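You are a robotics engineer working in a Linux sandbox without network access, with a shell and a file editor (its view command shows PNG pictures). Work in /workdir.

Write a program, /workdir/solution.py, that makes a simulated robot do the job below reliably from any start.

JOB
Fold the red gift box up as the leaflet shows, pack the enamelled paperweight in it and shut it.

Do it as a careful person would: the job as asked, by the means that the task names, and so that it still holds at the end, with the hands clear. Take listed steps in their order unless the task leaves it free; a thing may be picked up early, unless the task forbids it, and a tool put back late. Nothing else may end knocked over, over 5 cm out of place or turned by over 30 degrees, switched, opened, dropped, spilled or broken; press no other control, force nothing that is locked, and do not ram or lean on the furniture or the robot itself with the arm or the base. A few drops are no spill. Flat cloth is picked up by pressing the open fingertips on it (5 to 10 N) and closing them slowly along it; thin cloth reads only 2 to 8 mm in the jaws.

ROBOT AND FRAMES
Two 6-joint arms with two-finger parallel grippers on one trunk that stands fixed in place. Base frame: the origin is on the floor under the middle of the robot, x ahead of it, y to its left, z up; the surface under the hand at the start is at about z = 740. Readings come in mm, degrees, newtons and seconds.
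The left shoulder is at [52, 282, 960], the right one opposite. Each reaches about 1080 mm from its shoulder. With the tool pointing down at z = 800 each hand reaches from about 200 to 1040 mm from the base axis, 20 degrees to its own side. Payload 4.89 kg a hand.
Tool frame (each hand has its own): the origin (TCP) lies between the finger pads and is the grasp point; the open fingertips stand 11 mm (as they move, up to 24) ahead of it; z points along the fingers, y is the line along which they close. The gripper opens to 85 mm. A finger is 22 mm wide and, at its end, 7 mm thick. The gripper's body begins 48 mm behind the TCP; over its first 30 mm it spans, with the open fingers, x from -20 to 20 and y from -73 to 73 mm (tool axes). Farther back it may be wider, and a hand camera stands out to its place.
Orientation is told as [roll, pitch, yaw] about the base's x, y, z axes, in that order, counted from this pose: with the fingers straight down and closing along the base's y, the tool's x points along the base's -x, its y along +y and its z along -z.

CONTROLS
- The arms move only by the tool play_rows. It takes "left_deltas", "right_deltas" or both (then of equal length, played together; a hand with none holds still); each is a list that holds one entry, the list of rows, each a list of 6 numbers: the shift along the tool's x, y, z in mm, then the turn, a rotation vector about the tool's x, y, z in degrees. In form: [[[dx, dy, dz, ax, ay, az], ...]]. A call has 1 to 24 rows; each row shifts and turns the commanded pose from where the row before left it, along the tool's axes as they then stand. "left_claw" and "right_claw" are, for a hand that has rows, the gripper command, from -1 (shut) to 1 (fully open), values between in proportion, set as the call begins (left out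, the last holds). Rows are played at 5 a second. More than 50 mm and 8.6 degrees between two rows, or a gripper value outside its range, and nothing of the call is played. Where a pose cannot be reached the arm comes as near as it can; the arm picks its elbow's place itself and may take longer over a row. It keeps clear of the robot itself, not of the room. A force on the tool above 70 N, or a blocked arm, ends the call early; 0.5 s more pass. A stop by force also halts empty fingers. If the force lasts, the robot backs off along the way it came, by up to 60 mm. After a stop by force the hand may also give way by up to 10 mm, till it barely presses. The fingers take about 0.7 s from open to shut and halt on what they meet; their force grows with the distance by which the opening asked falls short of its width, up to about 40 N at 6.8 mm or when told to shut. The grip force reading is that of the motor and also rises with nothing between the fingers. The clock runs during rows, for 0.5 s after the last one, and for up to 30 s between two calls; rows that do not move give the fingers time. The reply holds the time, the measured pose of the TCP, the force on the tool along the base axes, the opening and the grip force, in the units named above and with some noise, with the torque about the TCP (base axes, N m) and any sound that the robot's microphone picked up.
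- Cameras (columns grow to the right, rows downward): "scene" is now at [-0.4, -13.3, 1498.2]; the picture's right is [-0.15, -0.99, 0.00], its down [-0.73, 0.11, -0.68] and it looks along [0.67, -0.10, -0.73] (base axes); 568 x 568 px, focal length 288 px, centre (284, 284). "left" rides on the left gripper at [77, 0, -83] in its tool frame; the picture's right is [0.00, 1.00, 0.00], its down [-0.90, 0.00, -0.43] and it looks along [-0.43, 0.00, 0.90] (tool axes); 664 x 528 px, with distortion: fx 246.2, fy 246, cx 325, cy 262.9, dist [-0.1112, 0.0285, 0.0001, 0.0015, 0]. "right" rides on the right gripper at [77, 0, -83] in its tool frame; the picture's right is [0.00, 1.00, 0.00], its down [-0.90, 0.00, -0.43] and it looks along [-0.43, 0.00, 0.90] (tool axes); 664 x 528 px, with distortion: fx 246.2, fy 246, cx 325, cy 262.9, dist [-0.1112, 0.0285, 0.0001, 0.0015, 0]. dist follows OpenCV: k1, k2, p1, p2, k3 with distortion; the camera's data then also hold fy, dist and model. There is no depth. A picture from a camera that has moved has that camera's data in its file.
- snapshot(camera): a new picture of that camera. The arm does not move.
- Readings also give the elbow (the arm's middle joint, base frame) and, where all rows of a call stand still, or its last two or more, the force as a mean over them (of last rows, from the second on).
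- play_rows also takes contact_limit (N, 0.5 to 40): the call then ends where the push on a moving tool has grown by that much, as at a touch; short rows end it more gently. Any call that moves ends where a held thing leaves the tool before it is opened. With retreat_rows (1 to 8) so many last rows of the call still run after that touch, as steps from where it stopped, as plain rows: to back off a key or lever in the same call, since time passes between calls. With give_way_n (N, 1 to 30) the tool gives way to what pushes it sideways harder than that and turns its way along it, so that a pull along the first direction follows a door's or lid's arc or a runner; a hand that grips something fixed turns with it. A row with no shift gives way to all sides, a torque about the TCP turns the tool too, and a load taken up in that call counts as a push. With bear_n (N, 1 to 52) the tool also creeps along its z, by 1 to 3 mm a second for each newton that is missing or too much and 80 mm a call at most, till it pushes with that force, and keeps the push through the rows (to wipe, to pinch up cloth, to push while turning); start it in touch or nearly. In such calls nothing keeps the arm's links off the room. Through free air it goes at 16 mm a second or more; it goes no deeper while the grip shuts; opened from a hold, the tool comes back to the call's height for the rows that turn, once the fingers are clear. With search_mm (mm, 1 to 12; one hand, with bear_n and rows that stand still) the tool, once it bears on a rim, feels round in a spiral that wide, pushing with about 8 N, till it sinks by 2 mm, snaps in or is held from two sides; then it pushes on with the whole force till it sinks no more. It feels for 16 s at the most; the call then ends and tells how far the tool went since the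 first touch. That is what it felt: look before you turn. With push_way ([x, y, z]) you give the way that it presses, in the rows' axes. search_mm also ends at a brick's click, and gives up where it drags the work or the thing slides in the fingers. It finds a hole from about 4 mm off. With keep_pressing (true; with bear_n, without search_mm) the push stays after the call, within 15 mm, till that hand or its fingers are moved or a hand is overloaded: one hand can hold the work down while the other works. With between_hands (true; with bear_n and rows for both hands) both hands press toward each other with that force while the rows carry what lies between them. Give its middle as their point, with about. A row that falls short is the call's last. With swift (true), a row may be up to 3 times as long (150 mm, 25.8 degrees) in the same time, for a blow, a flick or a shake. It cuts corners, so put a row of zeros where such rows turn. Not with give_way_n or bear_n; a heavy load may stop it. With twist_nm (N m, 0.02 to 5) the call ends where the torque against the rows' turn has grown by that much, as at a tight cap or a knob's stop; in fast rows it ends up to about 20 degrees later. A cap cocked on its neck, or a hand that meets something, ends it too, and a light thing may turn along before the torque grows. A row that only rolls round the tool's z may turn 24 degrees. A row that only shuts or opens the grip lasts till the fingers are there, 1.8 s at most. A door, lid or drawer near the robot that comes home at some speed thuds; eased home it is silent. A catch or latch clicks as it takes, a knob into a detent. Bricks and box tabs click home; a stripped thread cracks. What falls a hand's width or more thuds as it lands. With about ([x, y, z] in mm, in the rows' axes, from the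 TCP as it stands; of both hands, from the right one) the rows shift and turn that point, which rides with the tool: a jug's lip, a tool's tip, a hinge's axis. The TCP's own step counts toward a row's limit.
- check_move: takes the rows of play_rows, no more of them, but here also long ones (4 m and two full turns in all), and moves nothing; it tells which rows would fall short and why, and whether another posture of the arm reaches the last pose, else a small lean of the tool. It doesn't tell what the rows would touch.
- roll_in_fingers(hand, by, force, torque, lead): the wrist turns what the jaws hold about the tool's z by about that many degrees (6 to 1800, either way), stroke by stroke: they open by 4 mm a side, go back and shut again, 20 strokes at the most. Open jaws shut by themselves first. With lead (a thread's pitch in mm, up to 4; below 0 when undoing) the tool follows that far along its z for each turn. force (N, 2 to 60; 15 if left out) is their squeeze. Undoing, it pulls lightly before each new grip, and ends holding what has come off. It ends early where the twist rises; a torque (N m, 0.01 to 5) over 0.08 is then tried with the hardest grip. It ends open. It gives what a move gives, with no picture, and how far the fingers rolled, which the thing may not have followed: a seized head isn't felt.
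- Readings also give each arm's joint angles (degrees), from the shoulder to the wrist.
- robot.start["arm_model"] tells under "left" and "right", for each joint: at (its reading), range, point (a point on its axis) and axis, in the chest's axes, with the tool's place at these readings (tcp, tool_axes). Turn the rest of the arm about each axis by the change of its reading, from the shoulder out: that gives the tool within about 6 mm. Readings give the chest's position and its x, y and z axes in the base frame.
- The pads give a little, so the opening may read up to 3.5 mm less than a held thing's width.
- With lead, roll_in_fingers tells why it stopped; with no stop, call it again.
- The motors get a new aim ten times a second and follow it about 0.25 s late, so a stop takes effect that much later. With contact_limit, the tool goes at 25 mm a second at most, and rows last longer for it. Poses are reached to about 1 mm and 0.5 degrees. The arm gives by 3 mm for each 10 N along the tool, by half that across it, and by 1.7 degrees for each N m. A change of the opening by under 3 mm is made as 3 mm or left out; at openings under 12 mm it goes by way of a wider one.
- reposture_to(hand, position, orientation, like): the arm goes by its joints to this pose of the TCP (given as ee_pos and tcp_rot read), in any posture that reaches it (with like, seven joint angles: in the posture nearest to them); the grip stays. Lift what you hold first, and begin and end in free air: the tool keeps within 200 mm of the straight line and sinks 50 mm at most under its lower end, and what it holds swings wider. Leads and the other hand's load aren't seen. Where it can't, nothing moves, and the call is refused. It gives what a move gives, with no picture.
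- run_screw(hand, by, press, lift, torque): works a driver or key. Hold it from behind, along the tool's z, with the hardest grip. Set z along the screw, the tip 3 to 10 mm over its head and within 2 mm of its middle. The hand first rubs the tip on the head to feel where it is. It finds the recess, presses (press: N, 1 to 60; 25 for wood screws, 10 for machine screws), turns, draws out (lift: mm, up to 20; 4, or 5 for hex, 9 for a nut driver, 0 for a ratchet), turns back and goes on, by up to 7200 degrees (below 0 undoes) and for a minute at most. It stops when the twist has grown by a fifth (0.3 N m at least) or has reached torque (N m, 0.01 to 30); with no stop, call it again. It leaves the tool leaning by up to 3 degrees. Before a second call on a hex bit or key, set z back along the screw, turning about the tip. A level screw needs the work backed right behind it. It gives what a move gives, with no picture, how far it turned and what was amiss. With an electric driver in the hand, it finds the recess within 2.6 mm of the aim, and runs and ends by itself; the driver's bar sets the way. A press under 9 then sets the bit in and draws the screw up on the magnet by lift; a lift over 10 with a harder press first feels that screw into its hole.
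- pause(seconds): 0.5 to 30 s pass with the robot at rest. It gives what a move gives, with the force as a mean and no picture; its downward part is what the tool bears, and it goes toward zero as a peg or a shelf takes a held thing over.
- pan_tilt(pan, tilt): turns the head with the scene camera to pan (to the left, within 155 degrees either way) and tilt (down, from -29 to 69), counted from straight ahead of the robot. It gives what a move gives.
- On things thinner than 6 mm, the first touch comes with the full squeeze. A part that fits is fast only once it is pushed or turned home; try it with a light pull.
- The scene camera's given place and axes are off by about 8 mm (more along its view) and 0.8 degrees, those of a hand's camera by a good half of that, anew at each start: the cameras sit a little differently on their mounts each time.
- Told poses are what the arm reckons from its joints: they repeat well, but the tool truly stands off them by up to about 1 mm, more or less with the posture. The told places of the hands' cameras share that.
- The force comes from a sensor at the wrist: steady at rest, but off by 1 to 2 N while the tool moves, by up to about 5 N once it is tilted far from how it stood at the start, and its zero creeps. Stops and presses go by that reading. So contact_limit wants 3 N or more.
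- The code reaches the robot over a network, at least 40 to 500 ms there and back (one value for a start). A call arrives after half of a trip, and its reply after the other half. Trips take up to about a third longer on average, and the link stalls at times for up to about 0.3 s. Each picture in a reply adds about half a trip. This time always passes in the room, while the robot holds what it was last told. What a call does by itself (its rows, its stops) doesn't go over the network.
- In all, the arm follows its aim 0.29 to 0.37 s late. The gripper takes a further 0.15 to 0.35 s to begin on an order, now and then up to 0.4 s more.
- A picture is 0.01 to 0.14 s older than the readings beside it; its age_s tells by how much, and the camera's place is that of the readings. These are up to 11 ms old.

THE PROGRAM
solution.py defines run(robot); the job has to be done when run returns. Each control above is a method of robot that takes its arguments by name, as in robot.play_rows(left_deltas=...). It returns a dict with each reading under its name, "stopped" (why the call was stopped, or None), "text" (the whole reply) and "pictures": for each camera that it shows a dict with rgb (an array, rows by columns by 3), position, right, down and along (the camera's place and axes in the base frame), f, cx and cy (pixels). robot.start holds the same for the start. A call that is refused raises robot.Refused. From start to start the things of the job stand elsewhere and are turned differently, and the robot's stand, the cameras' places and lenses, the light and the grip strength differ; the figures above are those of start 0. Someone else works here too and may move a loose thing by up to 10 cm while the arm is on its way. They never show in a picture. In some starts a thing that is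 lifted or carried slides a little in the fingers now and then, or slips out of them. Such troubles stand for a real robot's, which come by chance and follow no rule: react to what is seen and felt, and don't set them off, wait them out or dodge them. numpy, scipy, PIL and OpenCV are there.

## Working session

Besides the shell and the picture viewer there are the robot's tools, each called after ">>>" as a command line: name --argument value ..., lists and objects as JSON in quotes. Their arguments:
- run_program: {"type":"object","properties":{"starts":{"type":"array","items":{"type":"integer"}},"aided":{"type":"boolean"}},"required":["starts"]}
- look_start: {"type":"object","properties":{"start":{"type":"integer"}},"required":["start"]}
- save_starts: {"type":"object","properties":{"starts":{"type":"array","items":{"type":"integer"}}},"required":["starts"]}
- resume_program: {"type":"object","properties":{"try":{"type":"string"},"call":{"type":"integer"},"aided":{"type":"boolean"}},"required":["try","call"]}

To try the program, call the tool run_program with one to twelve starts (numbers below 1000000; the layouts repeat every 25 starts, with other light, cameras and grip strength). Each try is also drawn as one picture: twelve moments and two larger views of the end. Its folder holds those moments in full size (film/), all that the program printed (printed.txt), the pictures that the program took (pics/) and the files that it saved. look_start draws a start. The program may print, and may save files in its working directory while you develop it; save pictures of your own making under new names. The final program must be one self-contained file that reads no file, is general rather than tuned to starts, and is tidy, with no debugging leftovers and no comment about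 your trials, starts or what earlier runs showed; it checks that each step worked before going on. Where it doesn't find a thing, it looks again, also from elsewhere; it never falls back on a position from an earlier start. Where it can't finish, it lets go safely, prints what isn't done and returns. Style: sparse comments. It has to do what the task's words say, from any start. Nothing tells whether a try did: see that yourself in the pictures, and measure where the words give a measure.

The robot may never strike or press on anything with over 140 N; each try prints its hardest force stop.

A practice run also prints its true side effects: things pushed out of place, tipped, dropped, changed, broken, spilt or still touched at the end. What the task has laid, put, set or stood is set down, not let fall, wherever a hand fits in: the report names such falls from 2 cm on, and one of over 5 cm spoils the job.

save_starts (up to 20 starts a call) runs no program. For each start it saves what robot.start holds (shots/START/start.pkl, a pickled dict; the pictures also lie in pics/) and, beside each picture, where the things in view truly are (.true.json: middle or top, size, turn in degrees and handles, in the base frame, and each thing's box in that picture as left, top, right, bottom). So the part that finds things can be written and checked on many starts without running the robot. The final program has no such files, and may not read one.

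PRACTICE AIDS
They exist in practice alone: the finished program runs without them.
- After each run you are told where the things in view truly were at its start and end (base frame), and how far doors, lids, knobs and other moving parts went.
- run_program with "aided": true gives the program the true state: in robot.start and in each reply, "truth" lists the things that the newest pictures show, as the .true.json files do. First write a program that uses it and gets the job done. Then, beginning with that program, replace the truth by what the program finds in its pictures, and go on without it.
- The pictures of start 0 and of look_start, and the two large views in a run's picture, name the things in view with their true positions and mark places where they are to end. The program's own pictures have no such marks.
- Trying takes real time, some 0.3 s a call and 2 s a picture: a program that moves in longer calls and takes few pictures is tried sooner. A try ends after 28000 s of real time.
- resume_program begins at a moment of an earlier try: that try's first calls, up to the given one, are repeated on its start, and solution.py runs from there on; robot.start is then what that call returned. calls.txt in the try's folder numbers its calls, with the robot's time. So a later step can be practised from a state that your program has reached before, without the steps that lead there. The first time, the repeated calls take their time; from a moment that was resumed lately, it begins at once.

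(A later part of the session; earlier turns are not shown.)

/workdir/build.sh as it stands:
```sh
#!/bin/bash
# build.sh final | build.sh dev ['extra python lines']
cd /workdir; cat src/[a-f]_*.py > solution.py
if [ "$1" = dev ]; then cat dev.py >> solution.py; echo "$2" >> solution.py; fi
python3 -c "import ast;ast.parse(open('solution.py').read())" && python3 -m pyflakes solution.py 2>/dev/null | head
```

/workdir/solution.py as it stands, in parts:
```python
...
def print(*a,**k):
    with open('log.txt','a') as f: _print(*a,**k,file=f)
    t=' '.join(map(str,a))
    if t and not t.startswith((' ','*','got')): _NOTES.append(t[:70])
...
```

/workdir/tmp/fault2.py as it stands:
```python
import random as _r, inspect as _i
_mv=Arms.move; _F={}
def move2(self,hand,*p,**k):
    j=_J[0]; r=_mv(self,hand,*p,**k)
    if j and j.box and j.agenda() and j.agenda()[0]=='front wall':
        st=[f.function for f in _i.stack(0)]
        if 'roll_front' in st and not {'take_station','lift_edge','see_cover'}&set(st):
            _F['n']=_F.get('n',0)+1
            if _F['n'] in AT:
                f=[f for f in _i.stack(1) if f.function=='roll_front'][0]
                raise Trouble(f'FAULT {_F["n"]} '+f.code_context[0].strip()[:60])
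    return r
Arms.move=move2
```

View /workdir/runs/075_start48/film.png

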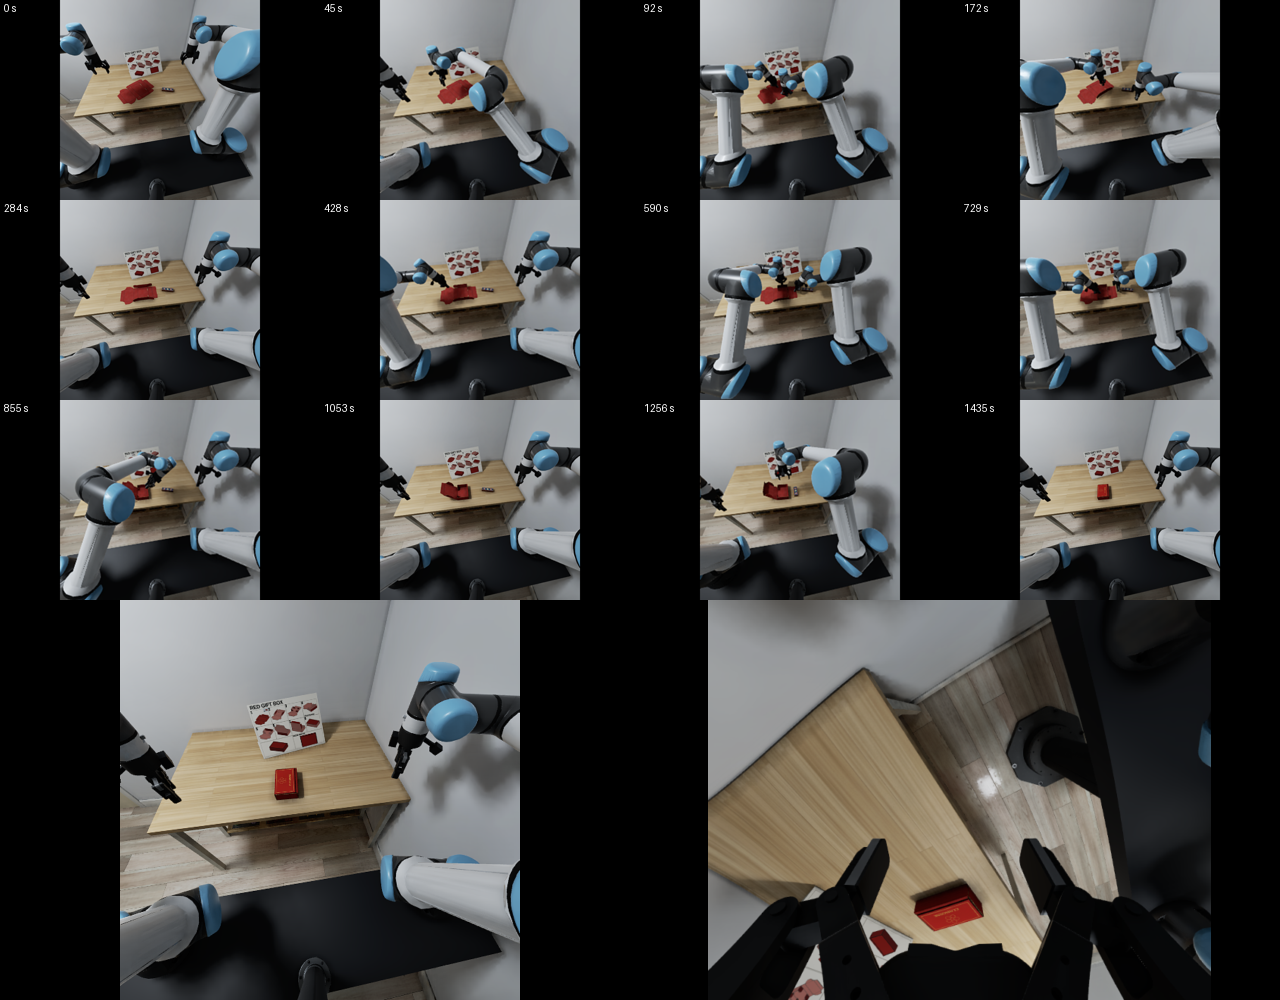

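```bash
cd /workdir && cat src/c_scene.py src/e_plan.py; sed -n 308,322p src/f_job.py
```

```text
class Table:
    """Where the table top is and what stands on it, from a scene picture."""

    STEP = 4.0
    XS, YS = np.arange(100, 1250, STEP), np.arange(-700, 700, STEP)

    def __init__(self, view, box):
        top = view.from_above(self.XS, self.YS) + 8
        grid = np.stack(np.meshgrid(self.XS, self.YS, indexing='ij'), -1)
        middle = box.world([0, 44, 0])[:2]
        red = np.uint8((top[..., 0] - top[..., 1]) / (top[..., 0] + top[..., 1] + 4) > RED)
        _, blobs = cv2.connectedComponents(cv2.morphologyEx(red, cv2.MORPH_CLOSE, np.ones((3, 3), np.uint8)))
        own = blobs[(np.linalg.norm(grid - middle, axis=-1) < 60) & (red > 0)]
        card = cv2.dilate(np.uint8(np.isin(blobs, own)), np.ones((5, 5), np.uint8)) > 0
        brightness = np.log(top[..., 1])
        self.inward, self.edge = self.front_edge(np.where(card, np.nan, brightness), middle)

        tint = cv2.GaussianBlur(np.log(top[..., 2]) - brightness, (0, 0), 1.0)
        depth, along = self.support(grid), (grid - middle) @ (self.inward[::-1] * [-1, 1])
        strip = ~card & (depth > 15) & (depth < 300) & (np.abs(along) < 450)
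        terms = np.clip(along / 450, -1, 1)[..., None] ** np.arange(3)
        wood = strip
        for _ in range(4):
            excess = tint - terms @ np.linalg.lstsq(terms[wood], tint[wood], rcond=None)[0]
            wood = strip & (np.abs(excess) < 0.06)
        things = np.uint8((excess > 0.11) & ~card & (depth > 20))
        things = cv2.morphologyEx(things, cv2.MORPH_OPEN, np.ones((3, 3), np.uint8))
        things = cv2.morphologyEx(things, cv2.MORPH_CLOSE, np.ones((9, 9), np.uint8))
        things[self.XS < BEAM] = 1
        self.room = self.STEP * (cv2.distanceTransform(1 - things, cv2.DIST_L2, 5)
                                 - cv2.distanceTransform(things, cv2.DIST_L2, 5))

    def pixels(self, points):
        return (points[..., 1::-1] - [self.YS[0], self.XS[0]]) / self.STEP

    def front_edge(self, brightness, middle):
        """The first long, straight step in brightness between the box and the robot."""
        depths, along = np.arange(10, 450, 2.0), np.arange(-400, 401, 8.0)
        bearings = np.arange(-60, 60.1, 0.5)
        steps = []
        for bearing in bearings:
            c, s = cs(bearing)
            lines = middle + depths[:, None, None] * [-c, -s] + along[:, None] * [-s, c]
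            values = sample(brightness, self.pixels(lines))
            steps.append(np.abs(np.nan_to_num(np.clip(values[:-4] - values[4:], -0.3, 0.3)).mean(1)))
        steps = np.array(steps)
        first = (steps.max(0)[:-10] > 0.65 * steps.max()).argmax()
        near = steps[:, first:first + 10] * 0.98 ** np.arange(10)
        k, d = np.unravel_index(near.argmax(), near.shape)
        inward = np.array(cs(bearings[k]))
        return inward, middle @ inward - depths[first + d + 2]

    def support(self, points):
        """How far points lie behind the table's front edge."""
        return points[..., :2] @ self.inward - self.edge

    def clearance(self, points):
        return sample(self.room, self.pixels(points), 0)


def find_weight(view, table, near, shift, tumbled=False):
    """The paperweight within a shift of near, told by its blue top or, if it may have tumbled, by its wood."""
    light = np.log(view.rgb + 12)
    blueness = np.clip(2 * light[..., 2] - light[..., 0] - light[..., 1], -0.8, None)
    # The robot's joint caps are blue too, but much paler.
    blueness[cv2.blur(np.float32((blueness > 0.3) & (view.rgb[..., 1] > 80)), (5, 5)) > 0.9] = -0.8
    brownness = np.clip(1.1 - 12 * np.abs(view.redness - 0.26) - 2 * (view.rgb[..., 1] < 25), -0.8, None, dtype=np.float32)

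    def best(lie, centre, shift, step, twists):
        likeness, (width, height) = np.minimum(blueness if lie == 'upright' else brownness, 0.6), Weight.FACES[lie]
        reach = np.arange(-shift - 90, shift + 91, step)
        grid = np.stack(np.meshgrid(reach, reach, [height], indexing='ij'), -1)[:, :, 0]
        found = []
        for twist in twists:
            place = centre.child(0, 0, twist)
            top = np.nan_to_num(sample(likeness, view.project(place.world(grid))), nan=-0.5)

            def patch(length, width, x=0, y=0):
                mean = cv2.blur(top, (2 * round(width / step / 2) + 1, 2 * round(length / step / 2) + 1))
                return np.roll(mean, (round(x / step), round(y / step)), (0, 1))
            around = [patch(120, 8, y=k * (width / 2 + 7)) for k in (-1, 1)] + [patch(8, width - 4, x=d) for d in (-68, 68)]
            scores = patch(120, width - 4) - (np.max(around, 0) + np.mean(around, 0)) / 2
            scores[(np.abs(grid[..., :2]).max(-1) > shift) | (table.support(place.world(grid)) < 0)] = -9
            found.append((scores.max(), place.child(*grid.reshape(-1, 3)[scores.argmax(), :2], 0)))
        return max(found, key=lambda item: item[0])

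    def credible(score, place, lie):
        if lie != 'upright':
            return score > 0.6
        top = np.pad(grid_of(np.arange(-58, 59, 2.0), np.arange(-15, 16, 2.0)), ((0, 0), (0, 1))) + [0, 0, 22]
        middling, bluest = np.percentile(sample(blueness, view.project(place.world(top)), 0), [50, 90])
        return score > 0.22 and (view.name == 'scene' or bluest > max(middling + 0.3, 0.2))

    lies = Weight.FACES if tumbled else ['upright']
    found = [(*best(lie, best(lie, near, shift, 4.0, range(0, 180, 6))[1], 8, 1.0, range(-6, 7)), lie) for lie in lies]
    found = [item for item in found if credible(*item)]
    if not found:
        return None
    _, place, lie = max(found, key=lambda item: item[0] * (1.5 if item[2] == 'upright' else 1))
    return Weight(*place.origin[:2], near.yaw + wrap(2 * (place.yaw - near.yaw)) / 2, near.origin[2], lie)


def read_angle(view, box, name):
    """The angle at which a panel's cut edge shows as a pale line on the card or as its rim; 0 if it does not show."""
    card = np.clip((view.redness - 0.15) / 0.25, 0, 1)
    # A wing's edge runs out from its hinge, so its direction tells more than its place.
    shifts = np.arange(-5, 5.1, 0.5) if 'wing' in name else [0]

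    def plainness(angle, start, end):
        points = box.world(on_panel(fold_frames({**box.angles, name: angle})[name], np.linspace(start, end, 24)))
        pixels = view.project(points)
        way = pixels[-1] - pixels[0]
        width = max(2.5, 3.5 * view.focal[0] / np.linalg.norm(points[12] - view.position))
        offsets = np.add.outer([0, width, -width], shifts)
        probes = pixels + offsets[..., None, None] * way[::-1] * [1, -1] / np.linalg.norm(way)
        line, *flanks = sample(view.redness, probes, 0).mean(-1)
        rim, *around = sample(card, probes, 0).mean(-1)
        return np.max(4 * np.maximum(np.min(flanks, 0) - line, 0) + (np.mean(around, 0) - rim) * ('ear' not in name))

    beside = ~card_mask(view, box, [other for other, panel in PANELS.items() if name not in (other, panel[0])])
    candidates, edge = np.arange(0, 126, 1.5), CUT_EDGES[name]
    masks = [card_mask(view, box.bent({name: angle}), [name]) for angle in candidates]
    area = max(mask.sum() for mask in masks) + 1
    scores = [sum(plainness(angle, *ends) for ends in zip(edge, edge[1:])) + view.evidence[mask & beside].sum() / area
              for angle, mask in zip(candidates, masks)]
    scores = np.convolve(scores, np.ones(3) / 3, 'same')
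    return candidates[scores.argmax()] if scores.max() > 0.1 else 0.0


# ---------------------------------------------------------------- planning

Station = namedtuple('Station', 'worker hold spots')
AFTER_SIDES = ['front ear+', 'front ear-', 'back ear+', 'back ear-', 'front wall',
               'back wall', 'wing+', 'wing-', 'flap', 'pack', 'shut']
RAISED = {'back wall': 45, 'lid': 0}
MIDDLE = np.array([0.0, 44.0, 0.0])
MOST_YAW = 28


def tipped(end, angle, out=0):
    """Grip on a side wall while the tray is tipped up about its back crease."""
    y, z = turn([-angle, 0, 0])[1:, 1:] @ [-51.5 - 0.7 * out, 15.5 + 0.7 * out]
    return 91.5 * end, 56.5 + y, 1.5 + z + min(angle / 20, 1), 90, 0, angle - 45


def on_wing(name, angles, angle, y):
    s = ENDS[name[-1]]
    return astride(name, {**angles, name: angle}, 111 * s, y, tilt=s * min(angle / 3, 25))


def stations(task, yaw):
    """Ways to do a task: who works, where the other hand holds, and the worker's outermost poses."""
    kind, s = task.rstrip('+-'), ENDS.get(task[-1], 0)
    if kind == 'side':
        outward, ways = 90 - 90 * s, []
        for worker, k in SIGN.items():
            askew = k * wrap(yaw + outward - 180)
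            if -92 < askew < 20:
                hold, azimuth = (-25 * s, 0, 0, *leaning(k * (0.35 * askew - 58) - yaw, 26)), outward
            elif abs(askew) > 180 - MOST_YAW:
                hold, azimuth = (-35 * s, 0, 0, *leaning(outward - 135 * k, 31)), outward + 180
            else:
                continue
            ways.append(Station(worker, hold, [(152 * s, 0, 0, azimuth), (70 * s, 0, 12, azimuth)]))
        return ways
    if abs(wrap(yaw)) > MOST_YAW:
        return []
    if kind in ('front ear', 'back ear'):
        worker, k = (RIGHT, -1) if kind == 'front ear' else (LEFT, 1)
        spots = [(142 * s, 66 * k, 7, 180), (122 * s, 98 * k, 7, 180), (65 * s, 3 * k, 7, 180)]
        return [Station(worker, (0, -125 * k, 0, *leaning(-90 * k, 28)), spots + [(118 * s, 0, 25, 180)] * (k > 0))]
    if kind == 'back wall':
        return [Station(worker, None, [(0, -20, 0, 90), (120 * end, 0, 0, 90), tipped(end, 0), tipped(end, 97)])
                for worker in SIGN for end in (1, -1)]
    in_tray = (0, 10, 0, *leaning(-90, 35))
    if kind == 'wing':
        spots = [astride('lid', RAISED, 135 * s, y) for y in (230, 170)]
        return [Station(LEFT, in_tray, spots + [on_wing(task, RAISED, angle, 170) for angle in (35, 60, 128)])]
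    return [{
        'front wall': Station(RIGHT, (0, 28, 0, *leaning(90, 28)), [(0, -165, 0, -90), (0, -33, 49, -90)]),
        'flap': Station(LEFT, in_tray, [astride('flap', RAISED, 0, 270), astride('flap', {'back wall': 32, 'flap': 103}, 0, 220)]),
        'pack': Station(RIGHT, None, [(0, 0, 6, 180), (0, -140, 6, 180)]),
        'shut': Station(LEFT, (0, -58, 40, *leaning(-90, 30)), [(0, 230, 105, 180, 0, 35), (0, 30, 30, 180, 0, 35)]),
    }[kind]]


def leeway(table, station, origins, yaw):
    """Millimetres to spare in reach, room and support for a station, with the box at each origin."""
    place, shifts = Place(0, 0, yaw, TABLE), np.pad(origins, ((0, 0), (0, 4)))
    spare = []
    for hand, spot in [(station.worker, spot) for spot in station.spots] + [(OTHER[station.worker], station.hold)]:
        if spot is not None:
            pose = place.pose(*spot)
            spare += [reach(hand, pose + shifts), reach(hand, at_height(pose, HOVER) + shifts)]
            spare += [table.clearance(pose + shifts) - 22, wrist(pose + shifts)[:, 1] - WALL]
            if spot is station.hold:
                spare.append(table.support(pose + shifts) - 42)
    return np.min(spare + [table.support(origins) - 70], 0)


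def best_leeway(table, task, origins, yaw):
    return np.max([leeway(table, way, origins, yaw) for way in stations(task, yaw)]
                  + [np.full(len(origins), -500.0)], 0)


def footprint(angles):
    """Points round and within the patch of table that the box covers."""
    frames = fold_frames(angles)
    points = np.vstack([on_panel(frames[name], rim) for name, (rim, _) in RIMS.items()])[:, :2]
    rim = along_outline(cv2.convexHull(np.float32(points))[:, 0], 25.0)[0]
    return np.pad(np.vstack([rim, 0.6 * rim[::2], 0.2 * rim[::4]]), ((0, 0), (0, 1)))


def room_for(table, outline, origins, yaw):
    return table.clearance(origins[:, None] + Place(0, 0, yaw, 0).world(outline)[:, :2]).min(1)


def choose_place(table, box, urgent, later, yaws, margin):
    """The place that best suits the urgent tasks and, after them, the later ones."""
    origins, outline = grid_of(np.arange(320, 880, 8.0), np.arange(-180, 380, 10.0)), footprint(box.angles)
    found = []
    for yaw in yaws:
        spare = [best_leeway(table, task, origins, yaw) for task in urgent + later]
        first = np.min(spare[:len(urgent)] + [room_for(table, outline, origins, yaw) - 7 + margin], 0)
        scores = (2 * np.minimum(first, margin + 8) + np.minimum(np.min(spare + [first], 0), margin + 28)
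                  - 0.02 * np.linalg.norm(origins - box.origin[:2], axis=1) - 0.3 * abs(yaw))
        found.append((scores.max(), Place(*origins[scores.argmax()], yaw, TABLE)))
    return max(found, key=lambda item: item[0])[1]


def plan_carry(table, box, goal, ends, height):
    """Hand, grip and way for taking the box by a raised side: shift, turn about its middle, shift."""
    twist = wrap(goal.yaw - box.yaw)
    vias, outline = grid_of(np.arange(300, 900, 12.0), np.arange(-174, 400, 14.0)), footprint(box.angles)
    first, last = box.world(MIDDLE)[:2], goal.world(MIDDLE)[:2]
    legs = ([(first + (vias - first) * t, box.yaw) for t in np.arange(1, 7) / 6]
            + [(vias, box.yaw + t) for t in np.linspace(0, twist, int(abs(twist) / 8) + 2)[1:]]
            + [(vias + (last - vias) * t, box.yaw + twist) for t in np.arange(1, 7) / 6])
    legs = [(middles - Place(0, 0, yaw, 0).world(MIDDLE)[:2], middles, yaw) for middles, yaw in legs]
    cost = 0.3 * (np.linalg.norm(vias - first, axis=1) + np.linalg.norm(vias - last, axis=1))
    for origins, middles, yaw in legs:
        cost += np.maximum(20 - room_for(table, outline, origins, yaw), 0) ** 2
        cost += np.maximum(55 - table.support(middles), 0) ** 2
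    found = []
    for hand in SIGN:
        for end in ends:
            x = ENDS[end] * (91.5 + (height + 14) / np.tan(np.radians(box.angles['side' + end])))
            grip = (x, 0, height, 90 if twist < 0 else 270)
            total = cost.copy()
            for origins, _, yaw in legs + [(box.origin[None, :2], None, box.yaw)]:
                poses = Place(0, 0, yaw, TABLE).pose(*grip) + np.pad(origins, ((0, 0), (0, 4)))
                total += 20 * np.maximum(10 - reach(hand, poses), 0) ** 2 + np.maximum(50 - table.clearance(poses), 0) ** 2
            way = [Place(*origins[total.argmin()], yaw, TABLE) for origins, _, yaw in legs]
            found.append((total.min() - 0.01 * reach(hand, box.pose(*grip)), hand, grip, way))
    return min(found, key=lambda item: item[0])[1:]


def choose_grip(weight, goal):
    """Hand, grip on the paperweight and its way round at the goal; a far one is taken with the tool leaning back."""
    found = []
    for lean in (0, 12, 24, 32, 40):
        for hand in SIGN:
            for azimuth in (0, 180):
                grip = (0, 0, 4 + 11 * cs(lean)[1], azimuth, -lean * cs(azimuth)[0], 0)
                for flip in (0, 180):
                    poses = np.array([unwound(hand, at_height(place.pose(*grip), z))
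                                      for place in (weight, goal.child(0, 0, flip)) for z in (4, HOVER)])
                    score = (5 * min(reach(hand, poses).min(), 5) - lean - 20 * (hand == LEFT)
                             - 0.02 * (abs(poses[0, 3] - poses[2, 3]) + abs(poses[2, 3] - 180)))
                    found.append((score, hand, grip, flip))
    return max(found, key=lambda item: item[0])[1:]
                          for c, s in map(cs, np.arange(3.5, top + 0.1, 3.5))), step=4)
        lifted = np.linalg.norm(arms.force(hand) - free) > 4
        c, s = cs(top)
        arms.move(hand, at(length * c + 8, length * s + 8), at(length + 7, length * s + 8))
        if not lifted:
            raise Trouble('the edge slipped off the fingertip')

    def check_angles(self, hand, least):
        """Look at panels that were just bent; each has to stand at its least angle or more."""
        self.box.loose.update(least)
        view = self.look(hand)
        for name in least:
            angle = read_angle(view, self.box, name)
            if angle < least[name]:
                raise Trouble(f'the {name} stands at only {angle:.0f} degrees')
```

```bash
cd /workdir && ./build.sh final && cp -r src old/src_079 && python3 - <<'EOF'
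import ast,re,collections
src=open('/workdir/solution.py').read(); t=ast.parse(src)
names=collections.Counter(re.findall(r'[A-Za-z_]\w*',src))
for n in ast.walk(t):
    if isinstance(n,(ast.FunctionDef,ast.ClassDef)) and names[n.name]<2: print('unused def',n.name)
    if isinstance(n,ast.FunctionDef):
        used={x.id for x in ast.walk(n) if isinstance(x,ast.Name) and isinstance(x.ctx,ast.Load)}
        for a in n.args.args:
            if a.arg not in used and a.arg!='self': print('unused arg',n.name,a.arg)
        for x in ast.walk(n):
            if isinstance(x,ast.Name) and isinstance(x.ctx,ast.Store) and x.id not in used and x.id!='_': print('unused var',n.name,x.id)
for n in t.body:
    if isinstance(n,ast.Assign):
        for x in ast.walk(n.targets[0]):
            if isinstance(x,ast.Name) and names[x.id]<2: print('unused const',x.id)
print(max(map(len,src.splitlines())), len(src.splitlines()))
print([l.strip() for l in src.splitlines() if '#' in l and '----' not in l])
print(re.findall(r'.*(?:open\(|truth|pickle|print\().*',src))
EOF
```

```text
unused def run
unused arg pack task
133 1555
['TIP = 24.0      # shut fingertips ahead of the TCP', 'CARD = 2.7      # thickness of the card', 'HOVER = 130.0   # fingertip height for looking and travelling', "BEAM = 185.0    # the robot's own frame reaches this far ahead", "ASIDE = 370.0   # the hands park this far from the robot's middle", 'WALL = -420.0   # a wrist farther right than this may bring its forearm against the wall', "FACES = {'upright': (34, 22), 'upside down': (44, 22), 'on edge': (22, 42)}  # width and height of what shows", 'RED = 0.27      # redness that parts the card from the table', '# 1 on card, -1 on what is plainly not card, 0 on dark things such as the grippers', "# The robot's joint caps are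 blue too, but much paler.", "# A wing's edge runs out from its hinge, so its direction tells more than its place.", '# Card that springs off an open finger is reported like a dropped thing.', "# A panel that juts far over the table's edge droops.", "# Halfway the finger slides upward, which lifts the ear's corner over the slots in the base.", '# One that has rolled off the front wall stands with its enamel away from it.']
['def footprint(angles):', '    origins, outline = grid_of(np.arange(320, 880, 8.0), np.arange(-180, 380, 10.0)), footprint(box.angles)', '    vias, outline = grid_of(np.arange(300, 900, 12.0), np.arange(-174, 400, 14.0)), footprint(box.angles)', "            print(f'{task}: {trouble}')", "                print('Not done:', ', '.join(job.agenda()))", "        print(f'The hands could not be parked: {trouble}')"]
```

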